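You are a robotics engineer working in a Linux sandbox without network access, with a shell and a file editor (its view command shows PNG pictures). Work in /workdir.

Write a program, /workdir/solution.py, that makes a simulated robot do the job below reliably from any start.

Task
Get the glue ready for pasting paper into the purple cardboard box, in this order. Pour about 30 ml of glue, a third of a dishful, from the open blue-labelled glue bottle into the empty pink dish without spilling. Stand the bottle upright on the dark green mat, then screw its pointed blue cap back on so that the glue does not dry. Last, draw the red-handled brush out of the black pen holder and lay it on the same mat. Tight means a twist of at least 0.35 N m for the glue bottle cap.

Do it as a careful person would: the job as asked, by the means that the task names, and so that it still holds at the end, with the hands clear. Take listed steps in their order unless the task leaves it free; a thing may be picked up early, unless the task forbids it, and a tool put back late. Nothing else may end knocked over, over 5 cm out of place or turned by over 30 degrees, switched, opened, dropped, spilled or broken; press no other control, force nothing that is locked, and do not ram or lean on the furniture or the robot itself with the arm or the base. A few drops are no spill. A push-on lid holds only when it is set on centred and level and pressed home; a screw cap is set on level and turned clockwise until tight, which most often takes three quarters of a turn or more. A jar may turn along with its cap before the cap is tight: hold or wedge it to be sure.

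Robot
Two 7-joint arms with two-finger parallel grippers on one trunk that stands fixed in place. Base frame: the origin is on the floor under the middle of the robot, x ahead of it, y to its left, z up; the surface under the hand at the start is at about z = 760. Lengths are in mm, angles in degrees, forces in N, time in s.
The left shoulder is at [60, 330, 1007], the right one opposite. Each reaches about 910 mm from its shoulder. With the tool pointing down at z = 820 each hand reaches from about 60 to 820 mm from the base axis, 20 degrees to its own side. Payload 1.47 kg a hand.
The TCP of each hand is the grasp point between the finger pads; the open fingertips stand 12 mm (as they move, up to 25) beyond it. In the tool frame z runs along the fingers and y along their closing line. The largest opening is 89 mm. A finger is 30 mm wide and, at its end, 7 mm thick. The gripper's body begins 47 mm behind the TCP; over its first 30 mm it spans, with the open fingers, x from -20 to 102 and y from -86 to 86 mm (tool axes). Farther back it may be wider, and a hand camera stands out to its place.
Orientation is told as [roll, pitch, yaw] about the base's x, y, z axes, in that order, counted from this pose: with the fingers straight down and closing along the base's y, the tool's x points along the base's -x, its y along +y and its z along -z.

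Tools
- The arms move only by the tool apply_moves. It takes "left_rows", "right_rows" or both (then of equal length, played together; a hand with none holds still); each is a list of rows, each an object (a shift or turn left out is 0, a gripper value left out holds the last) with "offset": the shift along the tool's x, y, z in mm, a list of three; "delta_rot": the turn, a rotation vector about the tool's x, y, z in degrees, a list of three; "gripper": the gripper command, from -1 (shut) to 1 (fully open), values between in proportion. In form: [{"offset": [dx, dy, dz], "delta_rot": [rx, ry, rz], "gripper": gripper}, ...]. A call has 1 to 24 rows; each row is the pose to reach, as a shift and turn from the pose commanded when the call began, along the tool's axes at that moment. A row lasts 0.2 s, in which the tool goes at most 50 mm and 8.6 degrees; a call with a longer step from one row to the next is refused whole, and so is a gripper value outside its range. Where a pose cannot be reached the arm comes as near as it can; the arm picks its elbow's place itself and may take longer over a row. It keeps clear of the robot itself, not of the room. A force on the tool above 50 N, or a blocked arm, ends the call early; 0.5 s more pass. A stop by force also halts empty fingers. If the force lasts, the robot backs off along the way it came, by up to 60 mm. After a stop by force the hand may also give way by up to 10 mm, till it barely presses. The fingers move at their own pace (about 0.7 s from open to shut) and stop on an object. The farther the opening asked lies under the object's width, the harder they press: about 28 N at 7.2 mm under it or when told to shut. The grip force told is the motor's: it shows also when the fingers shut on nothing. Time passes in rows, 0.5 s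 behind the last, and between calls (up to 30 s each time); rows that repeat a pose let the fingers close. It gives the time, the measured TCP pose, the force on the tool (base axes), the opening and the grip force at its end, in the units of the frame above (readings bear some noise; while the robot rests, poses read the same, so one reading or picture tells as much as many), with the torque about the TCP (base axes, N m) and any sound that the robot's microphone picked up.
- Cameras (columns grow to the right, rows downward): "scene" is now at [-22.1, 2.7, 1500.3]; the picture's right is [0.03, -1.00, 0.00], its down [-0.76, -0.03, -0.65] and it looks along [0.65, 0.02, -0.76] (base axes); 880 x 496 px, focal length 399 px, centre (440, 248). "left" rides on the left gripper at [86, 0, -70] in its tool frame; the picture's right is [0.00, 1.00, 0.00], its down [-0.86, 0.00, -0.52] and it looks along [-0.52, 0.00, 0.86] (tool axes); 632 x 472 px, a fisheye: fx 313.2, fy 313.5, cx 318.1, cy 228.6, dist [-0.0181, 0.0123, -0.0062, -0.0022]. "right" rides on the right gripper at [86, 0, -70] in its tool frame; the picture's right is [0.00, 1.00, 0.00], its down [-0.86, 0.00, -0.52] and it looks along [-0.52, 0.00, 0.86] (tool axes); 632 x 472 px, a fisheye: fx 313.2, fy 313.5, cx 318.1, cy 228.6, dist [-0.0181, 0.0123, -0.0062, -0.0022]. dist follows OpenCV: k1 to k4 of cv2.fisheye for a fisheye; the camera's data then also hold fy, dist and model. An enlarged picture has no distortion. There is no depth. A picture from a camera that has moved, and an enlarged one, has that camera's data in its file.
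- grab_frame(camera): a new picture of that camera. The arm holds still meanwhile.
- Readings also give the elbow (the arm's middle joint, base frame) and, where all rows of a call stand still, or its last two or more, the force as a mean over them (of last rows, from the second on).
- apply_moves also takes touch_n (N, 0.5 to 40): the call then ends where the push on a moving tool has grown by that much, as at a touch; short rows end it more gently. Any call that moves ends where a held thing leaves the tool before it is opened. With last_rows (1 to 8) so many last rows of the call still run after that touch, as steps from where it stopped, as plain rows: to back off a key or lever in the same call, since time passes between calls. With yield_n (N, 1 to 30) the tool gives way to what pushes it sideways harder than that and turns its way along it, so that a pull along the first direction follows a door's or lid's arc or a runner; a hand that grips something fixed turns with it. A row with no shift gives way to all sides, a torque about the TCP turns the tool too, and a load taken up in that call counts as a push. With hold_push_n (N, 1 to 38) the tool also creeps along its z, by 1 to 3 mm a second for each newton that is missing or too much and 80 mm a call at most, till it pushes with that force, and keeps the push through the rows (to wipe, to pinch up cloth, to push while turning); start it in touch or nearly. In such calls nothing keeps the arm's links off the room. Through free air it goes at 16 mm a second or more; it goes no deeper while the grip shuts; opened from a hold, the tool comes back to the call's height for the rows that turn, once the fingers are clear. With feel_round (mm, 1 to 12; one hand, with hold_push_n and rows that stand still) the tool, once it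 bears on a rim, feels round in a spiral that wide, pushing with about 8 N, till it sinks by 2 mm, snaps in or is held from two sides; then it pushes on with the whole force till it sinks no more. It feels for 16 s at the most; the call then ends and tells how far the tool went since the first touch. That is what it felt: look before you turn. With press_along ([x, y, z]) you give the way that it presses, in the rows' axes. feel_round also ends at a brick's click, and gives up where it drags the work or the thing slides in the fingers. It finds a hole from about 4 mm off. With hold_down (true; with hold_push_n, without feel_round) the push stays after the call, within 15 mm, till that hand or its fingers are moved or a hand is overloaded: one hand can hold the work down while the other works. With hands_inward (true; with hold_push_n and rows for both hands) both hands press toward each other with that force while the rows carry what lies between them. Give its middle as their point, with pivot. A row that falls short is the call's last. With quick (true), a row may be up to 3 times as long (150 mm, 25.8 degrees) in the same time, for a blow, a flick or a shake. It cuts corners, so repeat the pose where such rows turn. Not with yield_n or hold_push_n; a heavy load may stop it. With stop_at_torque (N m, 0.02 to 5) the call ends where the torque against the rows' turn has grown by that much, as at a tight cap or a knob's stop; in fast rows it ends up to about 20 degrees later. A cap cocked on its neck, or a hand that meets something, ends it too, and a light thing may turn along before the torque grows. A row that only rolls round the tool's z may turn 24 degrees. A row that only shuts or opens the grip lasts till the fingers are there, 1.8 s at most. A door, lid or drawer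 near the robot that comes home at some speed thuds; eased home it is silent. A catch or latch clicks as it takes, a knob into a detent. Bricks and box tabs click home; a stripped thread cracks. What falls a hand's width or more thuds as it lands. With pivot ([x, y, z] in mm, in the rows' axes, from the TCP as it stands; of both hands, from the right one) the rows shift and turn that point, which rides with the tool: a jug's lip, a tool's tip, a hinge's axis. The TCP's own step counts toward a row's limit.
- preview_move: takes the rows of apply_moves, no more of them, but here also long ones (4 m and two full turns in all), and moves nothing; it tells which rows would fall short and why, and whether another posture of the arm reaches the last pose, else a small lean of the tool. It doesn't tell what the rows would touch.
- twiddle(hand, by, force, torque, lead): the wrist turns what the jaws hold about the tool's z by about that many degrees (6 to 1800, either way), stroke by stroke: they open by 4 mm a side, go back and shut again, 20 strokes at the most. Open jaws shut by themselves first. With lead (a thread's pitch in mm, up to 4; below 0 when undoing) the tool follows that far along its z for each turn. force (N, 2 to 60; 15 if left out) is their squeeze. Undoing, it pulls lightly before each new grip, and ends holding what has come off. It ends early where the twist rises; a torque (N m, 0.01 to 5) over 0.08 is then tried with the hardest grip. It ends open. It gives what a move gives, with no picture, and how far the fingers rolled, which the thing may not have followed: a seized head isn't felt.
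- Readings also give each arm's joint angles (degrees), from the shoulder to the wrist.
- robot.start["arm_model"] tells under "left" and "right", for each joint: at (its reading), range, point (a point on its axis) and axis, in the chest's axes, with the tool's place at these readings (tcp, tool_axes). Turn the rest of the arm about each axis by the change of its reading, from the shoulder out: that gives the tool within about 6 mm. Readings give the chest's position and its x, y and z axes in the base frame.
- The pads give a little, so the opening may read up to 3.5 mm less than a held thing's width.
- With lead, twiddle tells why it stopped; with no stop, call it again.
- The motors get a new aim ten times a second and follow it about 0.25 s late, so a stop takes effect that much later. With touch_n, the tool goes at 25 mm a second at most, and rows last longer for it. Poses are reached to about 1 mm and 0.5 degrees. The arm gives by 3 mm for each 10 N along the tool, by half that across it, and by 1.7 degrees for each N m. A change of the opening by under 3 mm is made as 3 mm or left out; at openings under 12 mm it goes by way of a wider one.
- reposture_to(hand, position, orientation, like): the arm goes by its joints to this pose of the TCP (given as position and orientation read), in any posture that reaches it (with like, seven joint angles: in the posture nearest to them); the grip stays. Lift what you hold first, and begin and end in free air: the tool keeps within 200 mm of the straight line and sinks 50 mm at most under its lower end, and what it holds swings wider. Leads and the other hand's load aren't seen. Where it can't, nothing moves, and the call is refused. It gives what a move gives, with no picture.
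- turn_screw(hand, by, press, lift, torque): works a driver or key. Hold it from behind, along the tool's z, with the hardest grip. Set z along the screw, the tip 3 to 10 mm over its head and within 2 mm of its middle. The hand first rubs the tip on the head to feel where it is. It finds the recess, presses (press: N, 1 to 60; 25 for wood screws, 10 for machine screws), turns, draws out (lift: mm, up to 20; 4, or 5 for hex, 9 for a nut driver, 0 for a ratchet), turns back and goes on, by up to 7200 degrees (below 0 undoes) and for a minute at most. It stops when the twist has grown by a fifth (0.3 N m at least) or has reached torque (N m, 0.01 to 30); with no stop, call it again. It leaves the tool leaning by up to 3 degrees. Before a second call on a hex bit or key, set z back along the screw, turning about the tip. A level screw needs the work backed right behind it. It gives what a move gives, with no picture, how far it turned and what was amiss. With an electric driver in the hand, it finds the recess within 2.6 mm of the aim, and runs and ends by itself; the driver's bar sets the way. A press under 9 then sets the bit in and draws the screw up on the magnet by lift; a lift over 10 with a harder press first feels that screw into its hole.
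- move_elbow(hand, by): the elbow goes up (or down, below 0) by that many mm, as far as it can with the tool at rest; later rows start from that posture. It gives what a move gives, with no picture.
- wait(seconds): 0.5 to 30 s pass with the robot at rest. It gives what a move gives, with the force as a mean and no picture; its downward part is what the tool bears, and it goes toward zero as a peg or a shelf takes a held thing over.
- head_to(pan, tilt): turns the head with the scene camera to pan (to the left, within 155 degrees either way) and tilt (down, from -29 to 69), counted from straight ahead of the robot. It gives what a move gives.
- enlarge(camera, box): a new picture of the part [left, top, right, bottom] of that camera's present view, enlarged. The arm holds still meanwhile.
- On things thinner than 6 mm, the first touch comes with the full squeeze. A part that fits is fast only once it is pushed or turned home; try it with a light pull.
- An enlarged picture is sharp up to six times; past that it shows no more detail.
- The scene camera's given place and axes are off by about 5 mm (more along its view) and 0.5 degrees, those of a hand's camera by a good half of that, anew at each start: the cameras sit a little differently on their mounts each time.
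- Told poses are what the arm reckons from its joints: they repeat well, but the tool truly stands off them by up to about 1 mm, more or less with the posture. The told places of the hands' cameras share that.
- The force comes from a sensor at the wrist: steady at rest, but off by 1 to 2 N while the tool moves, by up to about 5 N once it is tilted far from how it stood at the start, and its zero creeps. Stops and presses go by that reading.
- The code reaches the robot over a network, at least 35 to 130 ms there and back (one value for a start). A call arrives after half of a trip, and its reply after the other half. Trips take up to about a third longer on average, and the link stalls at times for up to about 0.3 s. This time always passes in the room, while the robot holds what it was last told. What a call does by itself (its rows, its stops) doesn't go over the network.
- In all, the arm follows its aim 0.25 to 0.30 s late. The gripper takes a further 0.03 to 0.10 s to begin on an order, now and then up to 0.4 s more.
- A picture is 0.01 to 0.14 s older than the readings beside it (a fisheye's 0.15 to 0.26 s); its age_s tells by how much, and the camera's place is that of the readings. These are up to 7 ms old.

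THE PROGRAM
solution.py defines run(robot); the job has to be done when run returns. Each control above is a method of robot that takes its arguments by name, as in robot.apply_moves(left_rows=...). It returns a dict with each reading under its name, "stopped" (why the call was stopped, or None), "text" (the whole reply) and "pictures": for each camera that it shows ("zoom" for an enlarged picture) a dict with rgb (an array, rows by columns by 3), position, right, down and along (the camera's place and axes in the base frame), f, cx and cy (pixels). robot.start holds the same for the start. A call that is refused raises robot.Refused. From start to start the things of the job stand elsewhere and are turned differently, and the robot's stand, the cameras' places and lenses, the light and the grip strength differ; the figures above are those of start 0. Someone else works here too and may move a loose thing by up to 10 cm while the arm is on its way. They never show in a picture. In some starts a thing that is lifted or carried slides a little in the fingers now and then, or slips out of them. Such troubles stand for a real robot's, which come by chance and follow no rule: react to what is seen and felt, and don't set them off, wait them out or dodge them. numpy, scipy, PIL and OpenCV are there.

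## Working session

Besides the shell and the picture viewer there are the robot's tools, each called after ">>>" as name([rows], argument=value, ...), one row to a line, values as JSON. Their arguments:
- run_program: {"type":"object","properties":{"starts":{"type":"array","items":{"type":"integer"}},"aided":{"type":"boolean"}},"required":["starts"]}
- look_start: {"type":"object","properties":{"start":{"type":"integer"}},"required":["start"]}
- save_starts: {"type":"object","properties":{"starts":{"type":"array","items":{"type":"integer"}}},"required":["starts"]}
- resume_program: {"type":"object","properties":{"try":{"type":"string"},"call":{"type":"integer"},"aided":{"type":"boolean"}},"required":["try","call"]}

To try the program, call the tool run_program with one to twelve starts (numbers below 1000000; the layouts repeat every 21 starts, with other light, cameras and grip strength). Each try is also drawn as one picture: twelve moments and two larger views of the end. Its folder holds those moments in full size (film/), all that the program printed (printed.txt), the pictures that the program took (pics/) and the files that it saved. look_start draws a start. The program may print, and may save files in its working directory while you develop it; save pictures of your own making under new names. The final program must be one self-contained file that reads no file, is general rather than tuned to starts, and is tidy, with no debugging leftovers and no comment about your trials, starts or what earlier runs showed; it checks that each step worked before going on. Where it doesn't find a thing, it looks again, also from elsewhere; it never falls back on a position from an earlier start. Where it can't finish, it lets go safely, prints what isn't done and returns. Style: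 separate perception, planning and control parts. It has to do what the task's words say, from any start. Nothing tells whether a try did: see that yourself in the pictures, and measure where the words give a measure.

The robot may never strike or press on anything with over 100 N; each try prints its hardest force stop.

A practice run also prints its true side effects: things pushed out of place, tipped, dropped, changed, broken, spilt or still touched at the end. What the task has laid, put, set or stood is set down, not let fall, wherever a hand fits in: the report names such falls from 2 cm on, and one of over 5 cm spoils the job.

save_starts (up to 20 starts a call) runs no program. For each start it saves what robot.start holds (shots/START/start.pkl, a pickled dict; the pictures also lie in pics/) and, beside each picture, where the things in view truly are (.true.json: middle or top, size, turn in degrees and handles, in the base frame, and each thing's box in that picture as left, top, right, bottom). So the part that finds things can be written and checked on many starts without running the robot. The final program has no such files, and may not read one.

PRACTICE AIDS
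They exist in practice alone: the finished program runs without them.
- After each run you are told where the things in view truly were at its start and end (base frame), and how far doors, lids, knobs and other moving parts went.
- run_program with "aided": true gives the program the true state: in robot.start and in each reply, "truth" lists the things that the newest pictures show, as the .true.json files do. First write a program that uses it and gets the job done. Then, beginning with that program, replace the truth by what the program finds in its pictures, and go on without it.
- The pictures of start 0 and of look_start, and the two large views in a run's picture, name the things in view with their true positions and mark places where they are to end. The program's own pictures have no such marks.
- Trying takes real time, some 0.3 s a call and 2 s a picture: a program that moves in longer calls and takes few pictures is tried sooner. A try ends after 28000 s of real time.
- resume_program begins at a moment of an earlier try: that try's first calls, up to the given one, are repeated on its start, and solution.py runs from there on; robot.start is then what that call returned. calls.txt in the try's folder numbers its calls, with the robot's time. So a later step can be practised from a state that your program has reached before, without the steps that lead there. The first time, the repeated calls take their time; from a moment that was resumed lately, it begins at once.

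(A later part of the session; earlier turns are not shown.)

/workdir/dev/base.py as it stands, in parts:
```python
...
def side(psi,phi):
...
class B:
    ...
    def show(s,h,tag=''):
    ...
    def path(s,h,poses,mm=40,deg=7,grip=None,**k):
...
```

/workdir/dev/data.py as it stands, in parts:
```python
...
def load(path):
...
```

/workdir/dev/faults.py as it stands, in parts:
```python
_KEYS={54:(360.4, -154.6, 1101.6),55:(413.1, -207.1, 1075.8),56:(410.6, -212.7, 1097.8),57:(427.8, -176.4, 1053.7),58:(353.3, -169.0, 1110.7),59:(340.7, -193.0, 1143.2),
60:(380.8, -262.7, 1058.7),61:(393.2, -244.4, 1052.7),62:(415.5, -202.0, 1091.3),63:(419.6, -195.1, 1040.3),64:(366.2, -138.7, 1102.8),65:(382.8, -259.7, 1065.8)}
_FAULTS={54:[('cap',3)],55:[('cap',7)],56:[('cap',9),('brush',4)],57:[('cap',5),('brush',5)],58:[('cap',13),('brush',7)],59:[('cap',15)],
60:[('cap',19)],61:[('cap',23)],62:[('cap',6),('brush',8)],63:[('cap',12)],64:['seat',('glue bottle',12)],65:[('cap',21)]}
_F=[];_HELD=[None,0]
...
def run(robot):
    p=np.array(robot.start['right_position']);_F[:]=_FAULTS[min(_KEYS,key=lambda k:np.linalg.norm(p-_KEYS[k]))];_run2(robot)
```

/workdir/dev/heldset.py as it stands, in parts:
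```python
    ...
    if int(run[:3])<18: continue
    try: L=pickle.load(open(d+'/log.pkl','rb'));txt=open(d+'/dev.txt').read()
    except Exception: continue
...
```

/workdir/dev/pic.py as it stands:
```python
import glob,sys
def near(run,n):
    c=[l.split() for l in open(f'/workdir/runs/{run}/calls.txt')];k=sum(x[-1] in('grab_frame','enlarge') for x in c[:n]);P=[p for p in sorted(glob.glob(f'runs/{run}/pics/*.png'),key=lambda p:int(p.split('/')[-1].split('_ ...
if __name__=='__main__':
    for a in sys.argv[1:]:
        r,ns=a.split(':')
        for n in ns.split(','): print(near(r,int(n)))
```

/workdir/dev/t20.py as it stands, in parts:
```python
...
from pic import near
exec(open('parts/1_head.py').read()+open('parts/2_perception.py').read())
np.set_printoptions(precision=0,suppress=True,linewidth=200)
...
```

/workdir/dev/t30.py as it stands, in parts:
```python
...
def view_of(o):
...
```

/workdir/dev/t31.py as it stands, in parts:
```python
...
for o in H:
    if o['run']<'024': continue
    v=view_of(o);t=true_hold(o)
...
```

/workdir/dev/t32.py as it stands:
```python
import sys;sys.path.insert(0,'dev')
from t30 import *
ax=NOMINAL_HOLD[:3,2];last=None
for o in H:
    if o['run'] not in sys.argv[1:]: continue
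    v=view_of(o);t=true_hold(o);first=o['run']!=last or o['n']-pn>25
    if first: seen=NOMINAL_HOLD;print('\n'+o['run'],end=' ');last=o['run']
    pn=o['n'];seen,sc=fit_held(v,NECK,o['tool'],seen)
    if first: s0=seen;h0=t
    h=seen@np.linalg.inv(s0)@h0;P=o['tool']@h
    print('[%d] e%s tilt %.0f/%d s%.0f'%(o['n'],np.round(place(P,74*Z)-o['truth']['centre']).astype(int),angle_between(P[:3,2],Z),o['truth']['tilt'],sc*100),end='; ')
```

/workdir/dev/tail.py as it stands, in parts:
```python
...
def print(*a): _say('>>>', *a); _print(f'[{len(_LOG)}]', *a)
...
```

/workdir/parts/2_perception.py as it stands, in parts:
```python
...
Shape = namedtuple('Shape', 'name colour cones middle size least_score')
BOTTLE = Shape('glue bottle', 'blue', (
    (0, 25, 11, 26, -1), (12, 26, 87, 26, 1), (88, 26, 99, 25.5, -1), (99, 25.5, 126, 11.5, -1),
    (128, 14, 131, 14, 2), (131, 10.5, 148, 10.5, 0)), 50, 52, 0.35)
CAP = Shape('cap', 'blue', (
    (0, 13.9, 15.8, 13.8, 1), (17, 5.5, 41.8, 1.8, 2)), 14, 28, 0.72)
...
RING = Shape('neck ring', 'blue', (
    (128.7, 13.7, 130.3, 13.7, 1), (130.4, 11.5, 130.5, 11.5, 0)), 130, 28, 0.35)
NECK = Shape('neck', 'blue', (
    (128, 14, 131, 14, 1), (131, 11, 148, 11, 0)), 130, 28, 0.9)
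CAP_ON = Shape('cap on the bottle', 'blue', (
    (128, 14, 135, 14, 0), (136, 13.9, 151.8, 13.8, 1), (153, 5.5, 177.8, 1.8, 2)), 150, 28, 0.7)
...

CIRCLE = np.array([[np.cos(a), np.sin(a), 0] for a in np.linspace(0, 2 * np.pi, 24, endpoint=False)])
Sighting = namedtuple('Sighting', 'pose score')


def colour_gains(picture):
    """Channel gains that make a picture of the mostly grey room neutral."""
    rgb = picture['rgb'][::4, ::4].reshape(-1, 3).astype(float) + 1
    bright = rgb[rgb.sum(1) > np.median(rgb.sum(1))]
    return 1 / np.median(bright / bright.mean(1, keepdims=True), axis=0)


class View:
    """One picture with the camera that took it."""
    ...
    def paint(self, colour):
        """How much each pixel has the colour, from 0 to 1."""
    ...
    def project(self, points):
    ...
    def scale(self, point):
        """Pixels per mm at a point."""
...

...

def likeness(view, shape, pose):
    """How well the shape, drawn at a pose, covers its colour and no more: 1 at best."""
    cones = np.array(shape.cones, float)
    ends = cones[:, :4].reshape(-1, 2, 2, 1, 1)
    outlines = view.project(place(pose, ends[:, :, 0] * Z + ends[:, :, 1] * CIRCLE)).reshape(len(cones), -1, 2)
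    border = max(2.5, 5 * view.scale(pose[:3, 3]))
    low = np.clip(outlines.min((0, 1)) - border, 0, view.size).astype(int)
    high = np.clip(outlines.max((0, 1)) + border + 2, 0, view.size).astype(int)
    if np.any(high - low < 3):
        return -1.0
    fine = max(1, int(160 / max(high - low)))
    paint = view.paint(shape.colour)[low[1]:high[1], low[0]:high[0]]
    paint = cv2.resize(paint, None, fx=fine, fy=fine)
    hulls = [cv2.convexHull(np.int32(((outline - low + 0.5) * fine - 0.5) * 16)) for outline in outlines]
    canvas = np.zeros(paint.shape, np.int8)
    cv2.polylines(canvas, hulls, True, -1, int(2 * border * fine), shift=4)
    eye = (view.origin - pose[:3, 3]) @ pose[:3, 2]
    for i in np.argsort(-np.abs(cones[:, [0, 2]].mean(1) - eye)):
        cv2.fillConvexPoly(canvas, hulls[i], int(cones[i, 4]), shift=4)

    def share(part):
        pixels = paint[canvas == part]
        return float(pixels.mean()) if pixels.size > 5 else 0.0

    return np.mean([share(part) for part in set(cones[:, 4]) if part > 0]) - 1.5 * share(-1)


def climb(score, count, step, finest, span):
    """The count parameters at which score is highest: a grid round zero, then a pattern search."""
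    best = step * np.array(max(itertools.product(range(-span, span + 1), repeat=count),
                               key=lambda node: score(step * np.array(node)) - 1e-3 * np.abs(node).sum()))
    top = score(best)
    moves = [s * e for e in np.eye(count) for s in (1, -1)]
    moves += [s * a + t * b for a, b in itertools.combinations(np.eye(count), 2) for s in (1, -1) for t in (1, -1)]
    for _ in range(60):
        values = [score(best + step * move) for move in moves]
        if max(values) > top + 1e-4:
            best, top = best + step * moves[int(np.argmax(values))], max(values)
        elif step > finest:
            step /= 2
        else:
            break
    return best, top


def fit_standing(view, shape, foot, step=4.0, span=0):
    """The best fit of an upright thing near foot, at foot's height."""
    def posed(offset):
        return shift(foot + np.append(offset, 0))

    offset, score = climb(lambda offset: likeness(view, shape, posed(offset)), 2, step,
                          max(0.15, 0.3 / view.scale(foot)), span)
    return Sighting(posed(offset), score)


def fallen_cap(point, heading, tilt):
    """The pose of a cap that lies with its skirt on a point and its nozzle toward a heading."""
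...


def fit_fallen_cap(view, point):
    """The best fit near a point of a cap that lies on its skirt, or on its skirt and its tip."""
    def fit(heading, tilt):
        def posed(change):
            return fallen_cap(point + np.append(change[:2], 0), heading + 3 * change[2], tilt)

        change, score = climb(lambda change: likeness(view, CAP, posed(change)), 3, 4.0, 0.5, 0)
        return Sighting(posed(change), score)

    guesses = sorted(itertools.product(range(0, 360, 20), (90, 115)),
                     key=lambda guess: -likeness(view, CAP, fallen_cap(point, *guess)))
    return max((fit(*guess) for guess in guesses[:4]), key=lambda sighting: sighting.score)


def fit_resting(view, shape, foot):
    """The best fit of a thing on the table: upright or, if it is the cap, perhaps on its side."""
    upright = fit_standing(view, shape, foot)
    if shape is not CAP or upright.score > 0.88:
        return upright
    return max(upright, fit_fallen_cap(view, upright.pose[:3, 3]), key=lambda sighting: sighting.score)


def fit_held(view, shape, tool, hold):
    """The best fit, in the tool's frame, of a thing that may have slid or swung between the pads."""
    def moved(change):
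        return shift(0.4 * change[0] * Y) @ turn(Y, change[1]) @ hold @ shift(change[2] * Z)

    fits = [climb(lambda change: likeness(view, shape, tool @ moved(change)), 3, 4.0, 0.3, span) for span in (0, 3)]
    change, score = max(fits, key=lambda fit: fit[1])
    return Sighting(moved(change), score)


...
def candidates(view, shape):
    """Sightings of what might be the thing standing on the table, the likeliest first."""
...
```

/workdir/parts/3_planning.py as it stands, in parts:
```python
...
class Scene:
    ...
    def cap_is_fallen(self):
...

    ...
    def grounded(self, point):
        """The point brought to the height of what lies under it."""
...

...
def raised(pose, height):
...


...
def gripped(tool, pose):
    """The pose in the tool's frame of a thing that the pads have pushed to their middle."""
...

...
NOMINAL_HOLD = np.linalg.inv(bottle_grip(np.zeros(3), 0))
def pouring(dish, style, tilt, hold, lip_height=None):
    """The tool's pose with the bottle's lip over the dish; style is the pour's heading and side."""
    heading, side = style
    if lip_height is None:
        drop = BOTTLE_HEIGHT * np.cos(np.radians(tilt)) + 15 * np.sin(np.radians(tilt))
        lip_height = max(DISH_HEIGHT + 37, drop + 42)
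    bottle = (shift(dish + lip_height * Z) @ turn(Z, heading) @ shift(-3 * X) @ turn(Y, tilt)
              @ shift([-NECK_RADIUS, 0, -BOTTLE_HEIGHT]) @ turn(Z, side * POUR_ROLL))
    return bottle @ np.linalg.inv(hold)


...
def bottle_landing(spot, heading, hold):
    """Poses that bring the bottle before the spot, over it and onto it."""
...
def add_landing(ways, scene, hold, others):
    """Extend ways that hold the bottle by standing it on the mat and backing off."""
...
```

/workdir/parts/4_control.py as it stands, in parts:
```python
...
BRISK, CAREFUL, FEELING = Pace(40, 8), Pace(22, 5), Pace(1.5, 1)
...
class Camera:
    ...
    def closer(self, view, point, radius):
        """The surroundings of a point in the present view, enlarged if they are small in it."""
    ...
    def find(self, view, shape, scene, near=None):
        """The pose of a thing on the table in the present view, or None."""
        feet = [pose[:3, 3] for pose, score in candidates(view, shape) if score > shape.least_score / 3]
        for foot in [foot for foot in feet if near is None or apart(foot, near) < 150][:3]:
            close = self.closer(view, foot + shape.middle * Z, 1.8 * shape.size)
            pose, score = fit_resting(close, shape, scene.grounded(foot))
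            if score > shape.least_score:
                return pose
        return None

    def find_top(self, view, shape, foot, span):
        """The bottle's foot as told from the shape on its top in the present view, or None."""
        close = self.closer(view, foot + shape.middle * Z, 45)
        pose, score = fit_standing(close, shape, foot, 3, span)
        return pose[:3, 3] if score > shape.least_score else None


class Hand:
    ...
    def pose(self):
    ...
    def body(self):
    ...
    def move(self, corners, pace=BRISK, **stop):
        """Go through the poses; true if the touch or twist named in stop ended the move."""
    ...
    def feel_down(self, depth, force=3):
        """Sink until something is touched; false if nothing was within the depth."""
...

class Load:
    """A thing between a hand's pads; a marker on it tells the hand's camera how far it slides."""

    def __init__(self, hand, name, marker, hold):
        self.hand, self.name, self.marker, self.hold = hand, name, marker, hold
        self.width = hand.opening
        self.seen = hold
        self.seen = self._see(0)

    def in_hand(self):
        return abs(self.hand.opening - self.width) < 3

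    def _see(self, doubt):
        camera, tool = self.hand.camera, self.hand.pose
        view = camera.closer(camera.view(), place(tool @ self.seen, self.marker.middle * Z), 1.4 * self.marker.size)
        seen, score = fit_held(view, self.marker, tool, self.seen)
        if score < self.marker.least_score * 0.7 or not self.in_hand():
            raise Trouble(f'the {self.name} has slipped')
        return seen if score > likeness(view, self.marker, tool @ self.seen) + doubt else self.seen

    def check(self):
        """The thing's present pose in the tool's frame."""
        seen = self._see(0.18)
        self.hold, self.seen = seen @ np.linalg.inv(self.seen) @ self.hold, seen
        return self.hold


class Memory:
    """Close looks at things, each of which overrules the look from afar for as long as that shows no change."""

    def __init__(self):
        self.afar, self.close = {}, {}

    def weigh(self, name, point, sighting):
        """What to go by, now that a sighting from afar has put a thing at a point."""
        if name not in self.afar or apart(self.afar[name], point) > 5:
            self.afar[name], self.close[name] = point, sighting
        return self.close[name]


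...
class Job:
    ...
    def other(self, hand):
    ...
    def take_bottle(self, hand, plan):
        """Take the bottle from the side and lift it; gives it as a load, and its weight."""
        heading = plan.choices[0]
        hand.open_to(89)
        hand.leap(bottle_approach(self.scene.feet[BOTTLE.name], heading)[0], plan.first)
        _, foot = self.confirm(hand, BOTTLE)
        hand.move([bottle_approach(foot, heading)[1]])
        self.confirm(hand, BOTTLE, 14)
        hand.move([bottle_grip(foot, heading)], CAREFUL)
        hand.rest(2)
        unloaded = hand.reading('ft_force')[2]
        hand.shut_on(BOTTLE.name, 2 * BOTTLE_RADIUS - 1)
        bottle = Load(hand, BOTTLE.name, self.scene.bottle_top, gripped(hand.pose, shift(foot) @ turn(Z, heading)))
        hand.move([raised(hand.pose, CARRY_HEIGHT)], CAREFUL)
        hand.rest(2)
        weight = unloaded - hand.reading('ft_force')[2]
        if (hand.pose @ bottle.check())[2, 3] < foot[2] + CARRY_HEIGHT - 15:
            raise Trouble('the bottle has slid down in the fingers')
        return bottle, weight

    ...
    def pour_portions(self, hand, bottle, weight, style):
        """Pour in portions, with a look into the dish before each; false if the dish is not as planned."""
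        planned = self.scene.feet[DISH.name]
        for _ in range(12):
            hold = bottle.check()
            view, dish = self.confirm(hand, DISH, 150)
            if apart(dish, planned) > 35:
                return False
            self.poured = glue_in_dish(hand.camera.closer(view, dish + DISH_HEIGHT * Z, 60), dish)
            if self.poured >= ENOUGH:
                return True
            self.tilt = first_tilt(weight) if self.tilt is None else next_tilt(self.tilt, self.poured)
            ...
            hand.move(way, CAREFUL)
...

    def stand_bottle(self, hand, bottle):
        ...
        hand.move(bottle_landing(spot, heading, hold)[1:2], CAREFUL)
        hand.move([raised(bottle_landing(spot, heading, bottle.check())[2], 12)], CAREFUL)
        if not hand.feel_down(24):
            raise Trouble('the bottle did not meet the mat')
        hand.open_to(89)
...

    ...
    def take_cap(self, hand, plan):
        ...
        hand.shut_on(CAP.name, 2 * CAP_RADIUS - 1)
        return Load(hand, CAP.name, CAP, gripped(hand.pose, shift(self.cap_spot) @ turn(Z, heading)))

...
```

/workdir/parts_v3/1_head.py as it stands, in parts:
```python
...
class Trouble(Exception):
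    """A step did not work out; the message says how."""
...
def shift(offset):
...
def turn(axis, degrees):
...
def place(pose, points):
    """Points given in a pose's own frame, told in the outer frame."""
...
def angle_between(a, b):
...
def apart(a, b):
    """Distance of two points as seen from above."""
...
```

View /workdir/view/a.png

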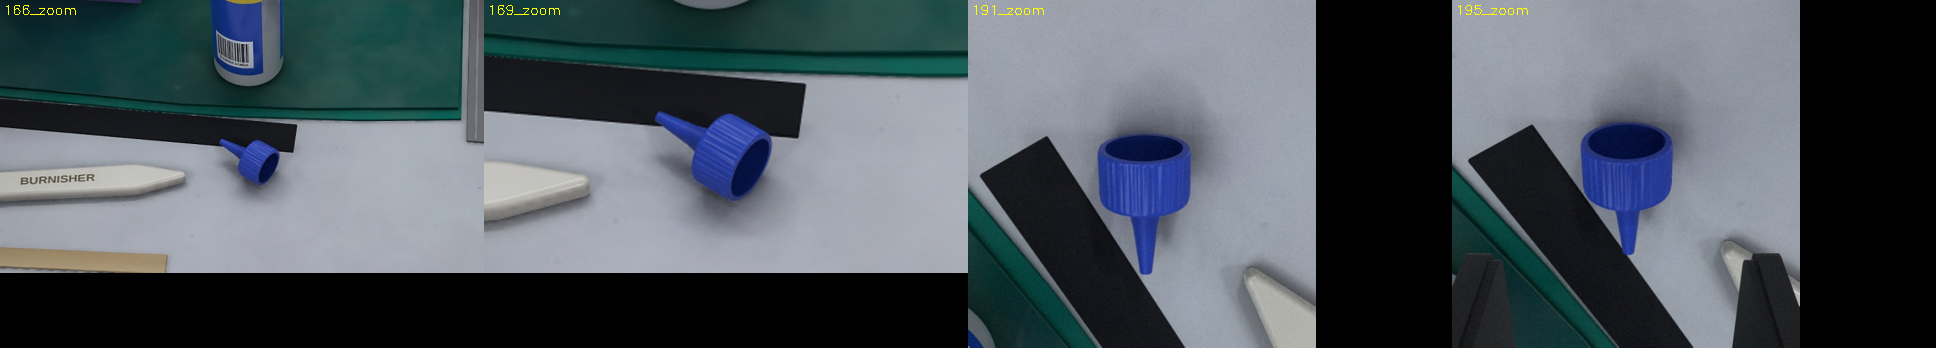

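```bash
cd /workdir && python3 - <<'EOF'
p='parts/2_perception.py'; s=open(p).read()
def rep(a,b):
    global s
    assert s.count(a)==1,a
    s=s.replace(a,b)
a=s.index("def climb(");b=s.index("def fit_standing(")
s=s[:a]+'''def refine(score, best, step, finest):
    """The parameters near best at which score is highest, by a pattern search, and that score."""
    top, axes = score(best), np.eye(len(best))
    moves = [s * e for e in axes for s in (1, -1)]
    moves += [s * a + t * b for a, b in itertools.combinations(axes, 2) for s in (1, -1) for t in (1, -1)]
    for _ in range(60):
        values = [score(best + step * move) for move in moves]
        if max(values) > top + 1e-4:
            best, top = best + step * moves[int(np.argmax(values))], max(values)
        elif step > finest:
            step /= 2
        else:
            break
    return best, top


def climb(score, count, step, finest, span, starts=1):
    """The count parameters at which score is highest, from the best nodes of a grid round zero, and that score."""
    nodes = sorted(np.array(list(itertools.product(range(-span, span + 1), repeat=count))),
                   key=lambda node: 1e-3 * np.abs(node).sum() - score(step * node))
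    return max((refine(score, step * node, step, finest) for node in nodes[:starts]), key=lambda fit: fit[1])


'''+s[b:]
rep("""    fits = [climb(lambda change: likeness(view, shape, tool @ moved(change)), 3, 4.0, 0.3, span) for span in (0, 3)]
    change, score = max(fits, key=lambda fit: fit[1])
""","""    change, score = climb(lambda change: likeness(view, shape, tool @ moved(change)), 3, 4.0, 0.3, 3, starts=4)
""")
a=s.index("def fit_resting(");b=s.index("def fit_held(")
s=s[:a]+'''def fit_resting(view, shape, foot, fallen):
    """The best fit of a thing on the table: upright or, if it is the cap, perhaps on its side.

    From some sides both look alike; then fallen, which tells how the cap was last seen, decides.
    """
    upright = fit_standing(view, shape, foot)
    if shape is not CAP or (upright.score > 0.88 and not fallen):
        return upright
    lying = fit_fallen_cap(view, upright.pose[:3, 3])
    return lying if lying.score > min(upright.score, 0.88) else upright


'''+s[b:]
open(p,'w').write(s)
p='parts/4_control.py'; s=open(p).read()
rep("fit_resting(close, shape, scene.grounded(foot))","fit_resting(close, shape, scene.grounded(foot), scene.cap_is_fallen())")
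a=s.index("class Load:");b=s.index("class Memory:")
s=s[:a]+'''class Load:
    """A thing between a hand's pads; a marker on it tells the hand's camera how far it slides."""

    def __init__(self, hand, name, marker, hold):
        self.hand, self.name, self.marker, self.hold = hand, name, marker, hold
        self.width = hand.opening
        self.seen = self._see(hold, 0)
        if self.seen is None:
            raise Trouble(f'the {name} is not between the fingers as planned')

    def in_hand(self):
        return abs(self.hand.opening - self.width) < 3

    def _see(self, expected, doubt):
        """The marker's pose in the tool's frame, or None; expected holds unless another fits better by doubt."""
        camera, tool = self.hand.camera, self.hand.pose
        view = camera.closer(camera.view(), place(tool @ expected, self.marker.middle * Z), 1.4 * self.marker.size)
        seen, score = fit_held(view, self.marker, tool, expected)
        if score < self.marker.least_score * 0.7:
            return None
        return seen if score > likeness(view, self.marker, tool @ expected) + doubt else expected

    def follow(self):
        """Bring the hold up to date; false if the marker does not show."""
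        seen = self._see(self.seen, 0.18)
        if seen is not None:
            self.hold, self.seen = seen @ np.linalg.inv(self.seen) @ self.hold, seen
        return seen is not None

    def check(self):
        """The thing's present pose in the tool's frame."""
        if not (self.follow() and self.in_hand()):
            raise Trouble(f'the {self.name} has slipped')
        return self.hold


'''+s[b:]
rep("""        bottle = Load(hand, BOTTLE.name, self.scene.bottle_top, gripped(hand.pose, shift(foot) @ turn(Z, heading)))
""","""        marker = CAP_ON if self.scene.bottle_top is CAP_ON else NECK
        bottle = Load(hand, BOTTLE.name, marker, gripped(hand.pose, shift(foot) @ turn(Z, heading)))
""")
rep("""        hold = bottle.check()
        ways = add_landing(hand.ways(), self.scene, hold, self.other(hand).body())
""","""        bottle.follow()
        hold = bottle.hold
        ways = add_landing(hand.ways(), self.scene, hold, self.other(hand).body())
""")
rep("""        hand.move([raised(bottle_landing(spot, heading, bottle.check())[2], 12)], CAREFUL)
        if not hand.feel_down(24):
""","""        bottle.follow()
        hand.move([raised(bottle_landing(spot, heading, bottle.hold)[2], 15)], CAREFUL)
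        if not hand.feel_down(45):
""")
open(p,'w').write(s)
EOF
python3 dev/t32.py 024_start55
cat > dev/t34.py <<'EOF'
import sys;sys.path.insert(0,'dev')
from t30 import *
from pic import near
run='025_start65';g=colour_gains(load(f'runs/{run}/pics/000_scene'))
p=near(run,138);print(p);v=View(load(p),g)
for c in candidates(v,BOTTLE): print(c.pose[:3,3],c.score)
z=View(load(near(run,139)),g);print(fit_standing(z,BOTTLE,np.array([554,35,760.])).score)
z=View(load(near(run,167)),colour_gains(load(f'runs/{run}/pics/000_left')))
for f in (0,1): s=fit_resting(z,CAP,np.array([567,31,760.]),f);print(s.pose[:3,3],s.pose[:3,2],s.score)
for s in range(21):
    sc=load(f'ov/{s}/scene');v=View(sc,colour_gains(sc));print(s,' '.join('%.2f'%c.score for c in candidates(v,BOTTLE)[:3]),end=' | ')
EOF
python3 dev/t34.py
```

```text
024_start55 [21] e[0 0 0] tilt 0/0 s94; [25] e[0 0 1] tilt 0/0 s93; [27] e[0 0 1] tilt 0/0 s93; [31] e[-2 -3 -2] tilt 51/53 s97; [42] e[-1 -3 -1] tilt 53/55 s97; [53] e[-1 -3 -2] tilt 53/55 s97; [64] e[-1 -3 -2] tilt 53/54 s97; [75] e[-11   6 -12] tilt 51/52 s67; [86] e[-1 -1 -1] tilt 53/53 s97; [97] e[-1  0 -1] tilt 53/53 s96; [103] e[ 0 -1 -2] tilt 3/3 s95; [109] e[ 3 -2  3] tilt 7/5 s97; runs/025_start65/pics/165_scene.png
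[565.3  29.9 760. ] 0.21326922997832298
[685.4  34.3 760. ] 0.18626971119010705
[695.4 144.7 760. ] 0.02518500224687159
0.4328466169536114
[568.4  29.4 760. ] [0. 0. 1.] 0.8199750743806362
[568.4  29.4 760. ] [0. 0. 1.] 0.8199750743806362
0 0.37 0.15 | 1 0.34 0.14 | 2 0.48 0.48 0.16 | 3 0.36 0.14 0.02 | 4 0.38 0.16 0.09 | 5 0.24 0.13 0.02 | 6 0.56 0.15 0.12 | 7 0.31 0.13 | 8 0.28 0.10 0.02 | 9 0.37 0.14 0.02 | 10 0.25 0.14 | 11 0.26 0.15 0.10 | 12 0.31 0.14 0.02 | 13 0.26 0.14 0.02 | 14 0.53 0.14 0.02 | 15 0.22 0.14 0.02 | 16 0.60 0.14 0.02 | 17 0.40 0.15 0.02 | 18 0.53 0.11 0.05 | 19 0.37 0.15 0.10 | 20 0.45 0.16 0.11 | 
```

```bash
cd /workdir && cat > dev/t35.py <<'EOF'
import sys,re;sys.path.insert(0,'dev')
from t30 import *
from pic import near
src=open('parts/2_perception.py').read();a=src.index('def likeness');b=src.index('def refine')
exec(src[a:b].replace('def likeness','def parts').replace("return np.mean([share(part) for part in set(cones[:, 4]) if part > 0]) - 1.5 * share(-1)","return share(1),share(2),share(-1)"))
R=[]
for d in sorted(glob.glob('runs/02[45]_start*')):
    run=d[5:];seen=set()
    for m in re.finditer(r'\[(\d+)\] find (\w+) glue bottle \[(.*?)\] +true \(\[(.*?)\]',open(d+'/dev.txt').read()):
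        f=np.array(m[3].split(),float);t=np.array(m[4].split(','),float);k=(m[2],tuple(t))
        if k in seen: continue
        seen.add(k);v=View(load(near(run,int(m[1]))),colour_gains(load(f'runs/{run}/pics/000_{m[2]}')))
        s=fit_standing(v,BOTTLE,f);p=parts(v,BOTTLE,s.pose);R.append((m[2]=='scene',apart(f,t),s.score,*p,np.sqrt(p[0]*p[1])-1.5*p[2]))
        if apart(f,t)>40 or s.score<.45: print(run,m[1],m[2],np.round(np.array(R[-1][1:])*[1,100,100,100,100,100]))
R=np.array(R)
for h in (1,0): print(np.percentile(R[(R[:,0]==h)&(R[:,1]<40)][:,2:]*100,[0,10,50,90],axis=0))
run='025_start65';z=View(load(near(run,167)),colour_gains(load(f'runs/{run}/pics/000_left')));s=fit_fallen_cap(z,np.array([568,29,760.]));print(s.pose[:3,3],s.pose[:3,2],s.score)
EOF
python3 dev/t35.py
```

```text
[[58.5 38.  73.7  0.  55.2]
 [62.4 48.8 75.2  0.  58.7]
 [72.5 69.3 77.2  0.1 72.4]
 [79.2 81.1 95.2  6.  78.9]]
[[52.6 30.8 74.2  0.  48. ]
 [61.6 43.4 76.6  0.  58.7]
 [68.5 58.4 78.7  0.  67.6]
 [70.3 67.  81.4  0.3 69.6]]
[571.2  33.  774. ] [-0.6 -0.8  0. ] 0.5877784453332424
```

```bash
cd /workdir && cat > dev/t36.py <<'EOF'
import sys,re;sys.path.insert(0,'dev')
from t30 import *
from pic import near
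run='025_start65';T=[]
for n in (163,167):
    z=View(load(near(run,n)),colour_gains(load(f'runs/{run}/pics/000_left')));print(z.origin,z.axes[2])
    u=fit_standing(z,CAP,np.array([568,29,760.]));print('up',u.pose[:3,3],u.score)
    p=u.pose[:3,3];G=sorted(itertools.product(range(0,360,20),(90,115)),key=lambda g:-likeness(z,CAP,fallen_cap(p,*g)))
    print([(g,round(likeness(z,CAP,fallen_cap(p,*g)),2)) for g in G[:6]])
    c,s=climb(lambda c:likeness(z,CAP,fallen_cap(p+np.append(c[:2],0),54+3*c[2],90)),3,4.,.5,1);print(c,s)
    m=cv2.cvtColor(np.uint8(z.paint('blue')*255),cv2.COLOR_GRAY2BGR);P=fallen_cap(p+np.append(c[:2],0),54+3*c[2],90)
    for h,r in ((0,14),(16,14),(17,5.5),(42,2)): cv2.polylines(m,[np.int32(z.project(place(P,h*Z+r*CIRCLE)))],True,(0,0,255),1)
    T.append(m[100:550,150:500])
cv2.imwrite('view/a.png',np.hstack(T))
EOF
python3 dev/t36.py
```

```text
[ 513.1  -43.3 1007.5] [ 0.3  0.4 -0.9]
up [568.4  29.1 760. ] 0.7712372466921806
[((60, 115), np.float64(0.56)), ((60, 90), np.float64(0.52)), ((200, 90), np.float64(0.49)), ((280, 90), np.float64(0.47)), ((260, 90), np.float64(0.47)), ((240, 90), np.float64(0.46))]
[-1.5 -2.5  0.5] 0.9223956982605159
[515.3 -41.  927.7] [ 0.3  0.4 -0.9]
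up [568.4  29.4 760. ] 0.8199750743806362
[((200, 90), np.float64(0.5)), ((240, 90), np.float64(0.49)), ((260, 90), np.float64(0.49)), ((220, 90), np.float64(0.49)), ((280, 90), np.float64(0.48)), ((60, 90), np.float64(0.44))]
[-2.5 -3.5  0. ] 0.916975264903158
```

View /workdir/view/a.png

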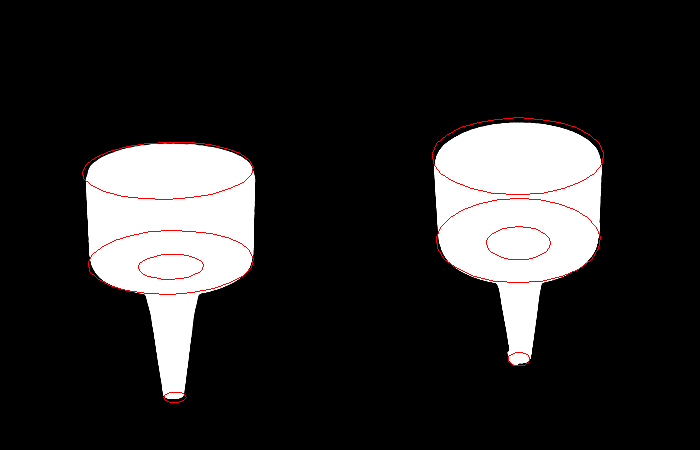

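```bash
cd /workdir && python3 - <<'EOF'
p='parts/2_perception.py'; s=open(p).read()
def rep(a,b):
    global s
    assert s.count(a)==1,a
    s=s.replace(a,b)
rep("""    guesses = sorted(itertools.product(range(0, 360, 20), (90, 115)),
                     key=lambda guess: -likeness(view, CAP, fallen_cap(point, *guess)))
    return max((fit(*guess) for guess in guesses[:4]), key=lambda sighting: sighting.score)
""","""    return likeliest(fit(heading, tilt) for heading in range(0, 360, 30) for tilt in (90, 115))
""")
rep("""def colour_gains(picture):""","""def likeliest(sightings):
    return max(sightings, key=lambda sighting: sighting.score)


def colour_gains(picture):""")
a=s.index("def fit_resting(");b=s.index("def fit_held(")
s=s[:a]+'''def fit_resting(view, shape, foot, fallen):
    """The best fit of a thing on the table: upright or, if it is the cap, perhaps on its side.

    The second fit is spared if the first is good, unless the cap was fallen when last seen.
    """
    upright = fit_standing(view, shape, foot)
    if shape is not CAP or (upright.score > 0.88 and not fallen):
        return upright
    return likeliest([upright, fit_fallen_cap(view, upright.pose[:3, 3])])


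'''+s[b:]
open(p,'w').write(s)
EOF
cat > dev/t37.py <<'EOF'
import sys,re,time;sys.path.insert(0,'dev')
from t30 import *
from pic import near
for d in sorted(glob.glob(f'runs/{sys.argv[1]}_start*')):
    run=d[5:];seen={};print('\n'+run,end=' ')
    for m in re.finditer(r'\[(\d+)\] find (\w+) cap \[(.*?)\] .*true \(\[(.*?)\], (\d+)',open(d+'/dev.txt').read()):
        f=np.array(m[3].split(),float);t=np.array(m[4].split(','),float);k=(m[2]=='scene',tuple(t));fallen=int(m[5])>30
        seen[k]=seen.get(k,0)+1
        if seen[k]>(2 if fallen and m[2]!='scene' else 1): continue
        v=View(load(near(run,int(m[1]))),colour_gains(load(f'runs/{run}/pics/000_{m[2]}')))
        p=np.append(t[:2],760)
        u=fit_standing(v,CAP,p,4,3);t0=time.time();l=fit_fallen_cap(v,u.pose[:3,3])
        print('%s%s %.0f/%.0f%s'%(m[2][0],'F' if fallen else 'U',u.score*100,l.score*100,'!' if (l.score>u.score)!=fallen else ''),end='; ',flush=True)
print('t',time.time()-t0)
EOF
(timeout 570 python3 dev/t37.py 024 > /tmp/a.txt & timeout 570 python3 dev/t37.py 025 > /tmp/b.txt; wait); cat /tmp/a.txt /tmp/b.txt
```

```text
024_start54 sU 99/94; lU 97/54; sU 98/84; lU 97/55; 
024_start55 sU 98/96; lU 95/54; sU 98/95; lU 95/55; 
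024_start56 sU 98/97; lU 98/61; 
024_start57 sU 98/94; lU 97/55; sF 77/93; lF 76/93; lF 76/93; 
024_start58 sU 98/96; lU 97/56; sU 98/92; lU 97/55; 
024_start59 sU 98/91; lU 97/55; sU 98/92; lU 96/53; sU 98/91; lU 96/53; 
024_start60 lU 94/92; sU 98/97; 
024_start61 sU 98/97; lU 95/56; sU 98/96; lU 95/55; 
024_start62 sU 98/95; lU 96/56; sF 69/94; lF 60/94; lF 57/90; sU 99/96; lU 96/54; 
024_start63 sU 99/91; lU 97/58; 
024_start64 sU 99/89; 
024_start65 sU 98/96; lU 95/54; sU 87/83; t 3.0300612449645996

025_start54 sU 99/94; lU 97/54; sU 99/94; lU 97/55; 
025_start55 sU 98/96; lU 95/54; sU 98/95; lU 95/55; 
025_start56 sU 98/97; lU 96/54; sU 99/96; lU 96/55; 
025_start57 sU 98/95; lU 97/54; sF 70/92; rF 66/93; rF 66/95; sU 98/96; lU 96/55; 
025_start58 sU 98/96; lU 96/57; sF 67/93; lF 57/94; lF 52/95; sU 98/96; lU 96/56; 
025_start59 sU 98/91; lU 97/55; sU 98/93; lU 96/54; 
025_start60 lU 95/91; sU 98/97; sF 73/94; lF 54/93; lF 44/93; sU 98/96; lU 96/55; 
025_start61 sU 98/97; lU 95/55; sU 94/86; lU 94/56; sU 98/96; lU 95/55; 
025_start62 sU 98/97; lU 96/56; sU 99/96; lU 96/55; 
025_start63 sU 99/91; lU 97/57; sU 98/96; lU 97/56; 
025_start64 sU 99/89; 
025_start65 sU 98/96; lU 96/54; sF 71/93; lF 77/92; lF 82/92; t 3.2511723041534424
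```

```bash
cd /workdir && python3 - <<'EOF'
p='parts/2_perception.py'; s=open(p).read()
def rep(a,b):
    global s
    assert s.count(a)==1,a
    s=s.replace(a,b)
a=s.index("def fit_resting(");b=s.index("def fit_held(")
s=s[:a]+'''def fit_resting(view, shape, foot):
    """The best fit of a thing on the table: upright or, if it is the cap, perhaps on its side."""
    upright = fit_standing(view, shape, foot)
    if shape is not CAP or upright.score > 0.88:
        return upright
    return likeliest([upright, fit_fallen_cap(view, upright.pose[:3, 3])])


'''+s[b:]
rep("""    return max(sightings, key=lambda sighting: sighting.score)
""","""    return max(sightings, key=lambda sighting: sighting.score)
""")
open(p,'w').write(s)
p='parts/4_control.py'; s=open(p).read()
a=s.index("        for foot in [foot for foot in feet if near is None");b=s.index("    def find_top(")
s=s[:a]+'''        best = Sighting(None, shape.least_score)
        for foot in [foot for foot in feet if near is None or apart(foot, near) < 150][:3]:
            close = self.closer(view, foot + shape.middle * Z, 1.8 * shape.size)
            best = likeliest([best, fit_resting(close, shape, scene.grounded(foot))])
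            if best.score > shape.least_score + 0.17:
                break
        return best.pose

'''+s[b:]
open(p,'w').write(s)
EOF
python3 - <<'EOF'
import sys;sys.path.insert(0,'/workdir/dev')
import os;os.chdir('/workdir')
from t30 import *
o=[o for o in H if o['run']=='024_start55'];v=view_of(o[7]);prev=NOMINAL_HOLD
for i in (0,3,6): prev,sc=fit_held(view_of(o[i]),NECK,o[i]['tool'],prev)
tool=o[7]['tool']
def moved(c): return shift(0.4*c[0]*Y)@turn(Y,c[1])@prev@shift(c[2]*Z)
f=lambda c: likeness(v,NECK,tool@moved(c))
good,_=fit_held(v,NECK,tool,NOMINAL_HOLD);print(prev[:3,3],good[:3,3],angle_between(prev[:3,2],good[:3,2]))
for sw in range(-8,9,2): print(sw,' '.join('%4.0f'%(100*max(f(np.array([y,sw,sl])) for y in (-2,0,2))) for sl in range(-16,9,2)))
EOF
```

```text
[-61.1   2.8  41. ] [-60.3   2.8  43.9] 2.2499999999998876
-8    0    0    0    0    0    0    0    0    0    0    0    0    0
-6   -2   -1   -0   -0   -0   -0   -0   -0    0    0    0    0    0
-4  -24  -19  -14   -8   -4   -1    0   -0   -0   -0   -0   -0   -0
-2  -26  -27  -27  -28  -28  -27  -27  -25  -22  -20  -17  -13  -11
0   -3   -3   -3   -2   -1   -0    0   -1   -2   -2   -2   -3   -4
2   47   53   58   62   67   72   78   87   92   90   85   79   74
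4   61   59   56   53   47   44   41   37   32   23   14    5    0
6   23   21   20   17   12    9    2    0    0    0    0    0    0
8   32   25   32   32   31   -0    0    0    0    0    0    0    0
```

```bash
cd /workdir && python3 - <<'EOF'
p='parts/2_perception.py'; s=open(p).read()
def rep(a,b):
    global s
    assert s.count(a)==1,a
    s=s.replace(a,b)
a=s.index("def climb(");b=s.index("def fit_standing(")
s=s[:a]+'''def climb(score, spans, step, finest, starts=1):
    """Like refine, but from the best nodes of a grid that spans so many steps round zero."""
    grid = np.array(list(itertools.product(*(range(-span, span + 1) for span in spans))))
    nodes = sorted(grid, key=lambda node: 1e-3 * np.abs(node).sum() - score(step * node))
    return max((refine(score, step * node, step, finest) for node in nodes[:starts]), key=lambda fit: fit[1])


'''+s[b:]
rep("""posed(offset)), 2, step,
                          max(0.15, 0.3 / view.scale(foot)), span)""","""posed(offset)), (span, span), step,
                          max(0.15, 0.3 / view.scale(foot)))""")
rep("climb(lambda change: likeness(view, CAP, posed(change)), 3, 4.0, 0.5, 0)","refine(lambda change: likeness(view, CAP, posed(change)), np.zeros(3), 4.0, 0.5)")
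rep("turn(Y, change[1]) @ hold","turn(Y, 0.5 * change[1]) @ hold")
rep("tool @ moved(change)), 3, 4.0, 0.3, 3, starts=4)","tool @ moved(change)), (2, 7, 3), 4.0, 0.3, starts=3)")
open(p,'w').write(s)
EOF
sed -i "s/^V=.*/V={'a':NECK.cones}/; s/if o\['run'\]<'024': continue/if o['run'][:3] not in sys.argv[2:]: continue/" dev/t31.py
(python3 dev/t31.py a 024 018 > /tmp/a.txt & python3 dev/t31.py a 025 > /tmp/b.txt; wait); grep -E "start(55|64|63|54)|^ \[" /tmp/a.txt /tmp/b.txt | cut -c12-190
```

```text
018_start54 [0 64] 0/0/94 -1/0/89 -1/0/89 -1/-0/93 -1/-0/94 0/-4/96 -0/-4/96 -0/-4/96 -1/-4/97 -1/-4/96 
018_start55 [3 65] 0/0/92 -1/0/92 -1/0/92 0/0/92 -0/0/92 -1/0/92 -0/-2/95 -0/-2/94 0/-2/95 
018_start63 [-3 65] 0/0/93 0/-0/91 0/-0/91 0/-0/94 0/-0/94 0/-0/94 0/-0/94 1/-0/94 0/-0/96 
018_start64 [4 64] 0/0/94 -1/0/93 -1/0/93 1/0/91 1/-0/91 1/0/91 1/0/91 -0/0/93 0/0/94 
024_start54 [-0 65] 0/0/93 1/-1/93 1/-1/93 -0/-1/92 0/-1/92 0/-1/92 0/-1/93 1/-1/92 1/-4/96 1/-4/96 [1 64] 0/0/95 -0/0/95 -1/0/95 0/0/95 
024_start55 [4 64] 0/0/94 0/0/94 0/0/94 -0/-5/97 0/-6/97 0/-6/97 0/-5/97 -0/-8/97 0/-8/97 -0/-8/97 -1/-8/97 5/-12/94 
024_start63 [-3 66] 0/0/92 2/0/88 1/0/90 [-3 65] 0/0/93 0/0/86 0/0/86 1/-2/95 -0/-2/95 0/-3/95 0/-3/96 1/-3/96 2/-11/97 
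024_start64 [4 64] 0/0/93 -1/0/93 -0/0/93 -2/5/59 -3/6/59 
 [0.3 0.9 1.5] [89.1 91.1 93.4]
025_start54 [0 64] 0/0/93 -0/0/94 -0/0/93 -1/-6/97 -1/-6/97 -1/-6/97 -0/-6/97 -1/-6/97 0/-6/97 -1/-8/98 -0/-8/97 0/-8/97 
025_start55 [4 64] 0/0/94 -1/1/93 -0/0/94 1/0/93 0/0/93 0/1/93 0/0/93 0/1/93 1/-2/95 0/-3/96 
025_start63 [-3 65] 0/0/93 1/-0/91 1/-0/91 0/-1/94 0/-0/93 0/-0/93 -0/0/93 0/-0/94 0/0/95 
025_start64 [4 64] 0/0/94 0/-0/93 0/-0/93 14/24/56 11/30/63 
 [0.3 1.  1.8] [89.4 91.2 93.4]
```

```bash
cd /workdir && grep -h "fit_held cap" runs/01[89]_*/dev.txt runs/02*/dev.txt | awk '{k=($4=="on")?"on":"cap"; print k, $NF}' | sort | uniq -c | awk '{printf "%s:%s x%s  ", $2,$3,$1}'; echo; grep -A22 "FAULT" runs/025_start60/dev.txt | cut -c1-170 | head -20; grep -A14 "FAULT ('brush" runs/025_start58/dev.txt | cut -c1-170
```

```text
cap:0.66 x1  cap:0.69 x3  cap:0.70 x5  cap:0.71 x5  cap:0.72 x6  cap:0.73 x7  cap:0.74 x8  cap:0.75 x14  cap:0.76 x22  cap:0.77 x19  cap:0.78 x13  cap:0.79 x8  cap:0.80 x1  cap:0.81 x2  
[155] >>> FAULT ('cap', 19)
[156] TEXT heard: thud
[157] >>> Trouble: the held thing left the tool
[165] find scene glue bottle [667.5  34.4 765. ]  true ([668.0, 35.0, 839.0], 0) 
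[166] find scene dish [408.7 190.5 760. ]  true ([411.0, 193.0, 777.0], 0) 
[168] find scene cap [ 497.3 -161.   779.5] FALLEN az 64 true ([506.0, -145.0, 771.0], 115) 
[168] steps_done 2 t=254.7 
[168] choose plan_fetching_cap: left merit 0.74 (Pickup(heading=0, lean=32, roll=0, righting=90), -60) [17. 35. 28. 84. 18. 58. 94.] 
[173] find left cap [ 499.  -160.7  779.5] FALLEN az 64 true ([506.0, -145.0, 771.0], 115) 
[177] find left cap [ 496.9 -162.8  774. ] FALLEN az 62 true ([506.0, -145.0, 771.0], 115) 
[180] shut_on cap 27.3 [ 503.4 -149.3  790.7] F [ 0.  -0.2 -0.1] ([506.0, -145.0, 771.0], 115) 
[183] feel_down True [ 360.7 -231.2  786.4] F [ 0.  -0.7  0.5] 
[185] >>> Trouble: the left hand fell short of its goal
[188] >>> Trouble while letting go: the left hand fell short of its goal
[193] find scene glue bottle [668.2  34.6 765. ]  true ([668.0, 35.0, 839.0], 0) 
[194] find scene dish [407.9 190.2 760. ]  true ([411.0, 193.0, 777.0], 0) 
[196] find scene cap [ 362.5 -232.5  760. ]  true ([361.0, -233.0, 781.0], 0) 
[196] steps_done 2 t=295.8 
[196] choose plan_cap: left merit 0.58 (-30, -16) [ 61.  22.   4.  88. -12.  58.  40.] 
[201] find left cap [ 361.9 -233.4  760. ]  true ([361.0, -233.0, 781.0], 0) 
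[292] >>> FAULT ('brush', 7)
[294] >>> Trouble: the held thing left the tool
[302] find scene glue bottle [719.4 122.9 765. ]  true ([711.0, 131.0, 839.0], 0) 
[303] find scene dish [375.1 136.4 760. ]  true ([370.0, 146.0, 777.0], 0) 
[308] find_brush (array([ 905. , -256.5,  937. ]), array([-16.2,  31.2, -93.6]), 112) true ([863.0, -215.0, 861.0], 14) 
[308] steps_done 3 t=441.6 
[308] choose plan_brush: right merit 0.31 ((70, 180), 25) [  27.   28.  -23.   91.    1.   16. -147.] 
[316] rod_from_strokes [ 855.  -239.4  959.9] [  0.8  25.3 -96.8] 134 true ([863.0, -215.0, 861.0], 14) 
[317] >>> Trouble: the right hand fell short of its goal
[320] >>> Trouble while letting go: the right hand fell short of its goal
[325] find scene glue bottle [719.1 122.8 765. ]  true ([711.0, 131.0, 839.0], 0) 
[326] find scene dish [375.  136.5 760. ]  true ([370.0, 146.0, 777.0], 0) 
[331] find_brush (array([ 905. , -256.5,  937. ]), array([-16.3,  31.1, -93.6]), 112) true ([863.0, -215.0, 861.0], 14) 
[331] steps_done 3 t=467.7 
[331] choose plan_brush: right merit 0.54 ((10, 180), 25) [ -51.   39.   76.  104. -103.   40.  -81.] 
```

```bash
cd /workdir && python3 - <<'EOF'
p='parts/2_perception.py'; s=open(p).read()
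def rep(a,b):
    global s
    assert s.count(a)==1,a
    s=s.replace(a,b)
rep("""NECK = Shape('neck', 'blue', (
    (128, 14, 131, 14, 1), (131, 11, 148, 11, 0)), 130, 28, 0.9)
""","")
rep("""
CIRCLE = np""","""
# The same things as a hand's camera sees them between its fingers; the neck hides half of its ring.
HELD_RING = RING._replace(cones=((128, 14, 131, 14, 1), (131, 11, 148, 11, 0)), least_score=0.75)
HELD_CAP = CAP._replace(least_score=0.5)
HELD_CAP_ON = CAP_ON._replace(least_score=0.5)

CIRCLE = np""")
open(p,'w').write(s)
p='parts/4_control.py'; s=open(p).read()
rep("self.marker.least_score * 0.7","self.marker.least_score")
rep("marker = CAP_ON if self.scene.bottle_top is CAP_ON else NECK","marker = HELD_CAP_ON if self.scene.bottle_top is CAP_ON else HELD_RING")
rep("Load(hand, CAP.name, CAP, ","Load(hand, CAP.name, HELD_CAP, ")
open(p,'w').write(s)
s=open('dev/faults.py').read()
a=s.index('_FAULTS=');b=s.index('_F=[]')
s=s[:a]+"""_FAULTS={54:[],55:[],57:[('cap',5)],58:[],63:[],65:[('cap',21)],56:[],59:[],60:[],61:[],62:[],64:[]}
"""+s[b:]
s=s.replace("_F[:]=_FAULTS[min(_KEYS,key=lambda k:np.linalg.norm(p-_KEYS[k]))];","k=min(_KEYS,key=lambda k:np.linalg.norm(p-_KEYS[k]));_F[:]=_FAULTS[k] if np.linalg.norm(p-_KEYS[k])<1 else [];")
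open('dev/faults.py','w').write(s)
EOF
sed -i 's/NECK\b/HELD_RING/g' dev/t3[123].py; sed -i 's/NECK_RADIUS/NECK_RADIUS/' dev/t31.py; dev/mk.sh dev dev/faults.py
```

```text
1850 solution.py
```

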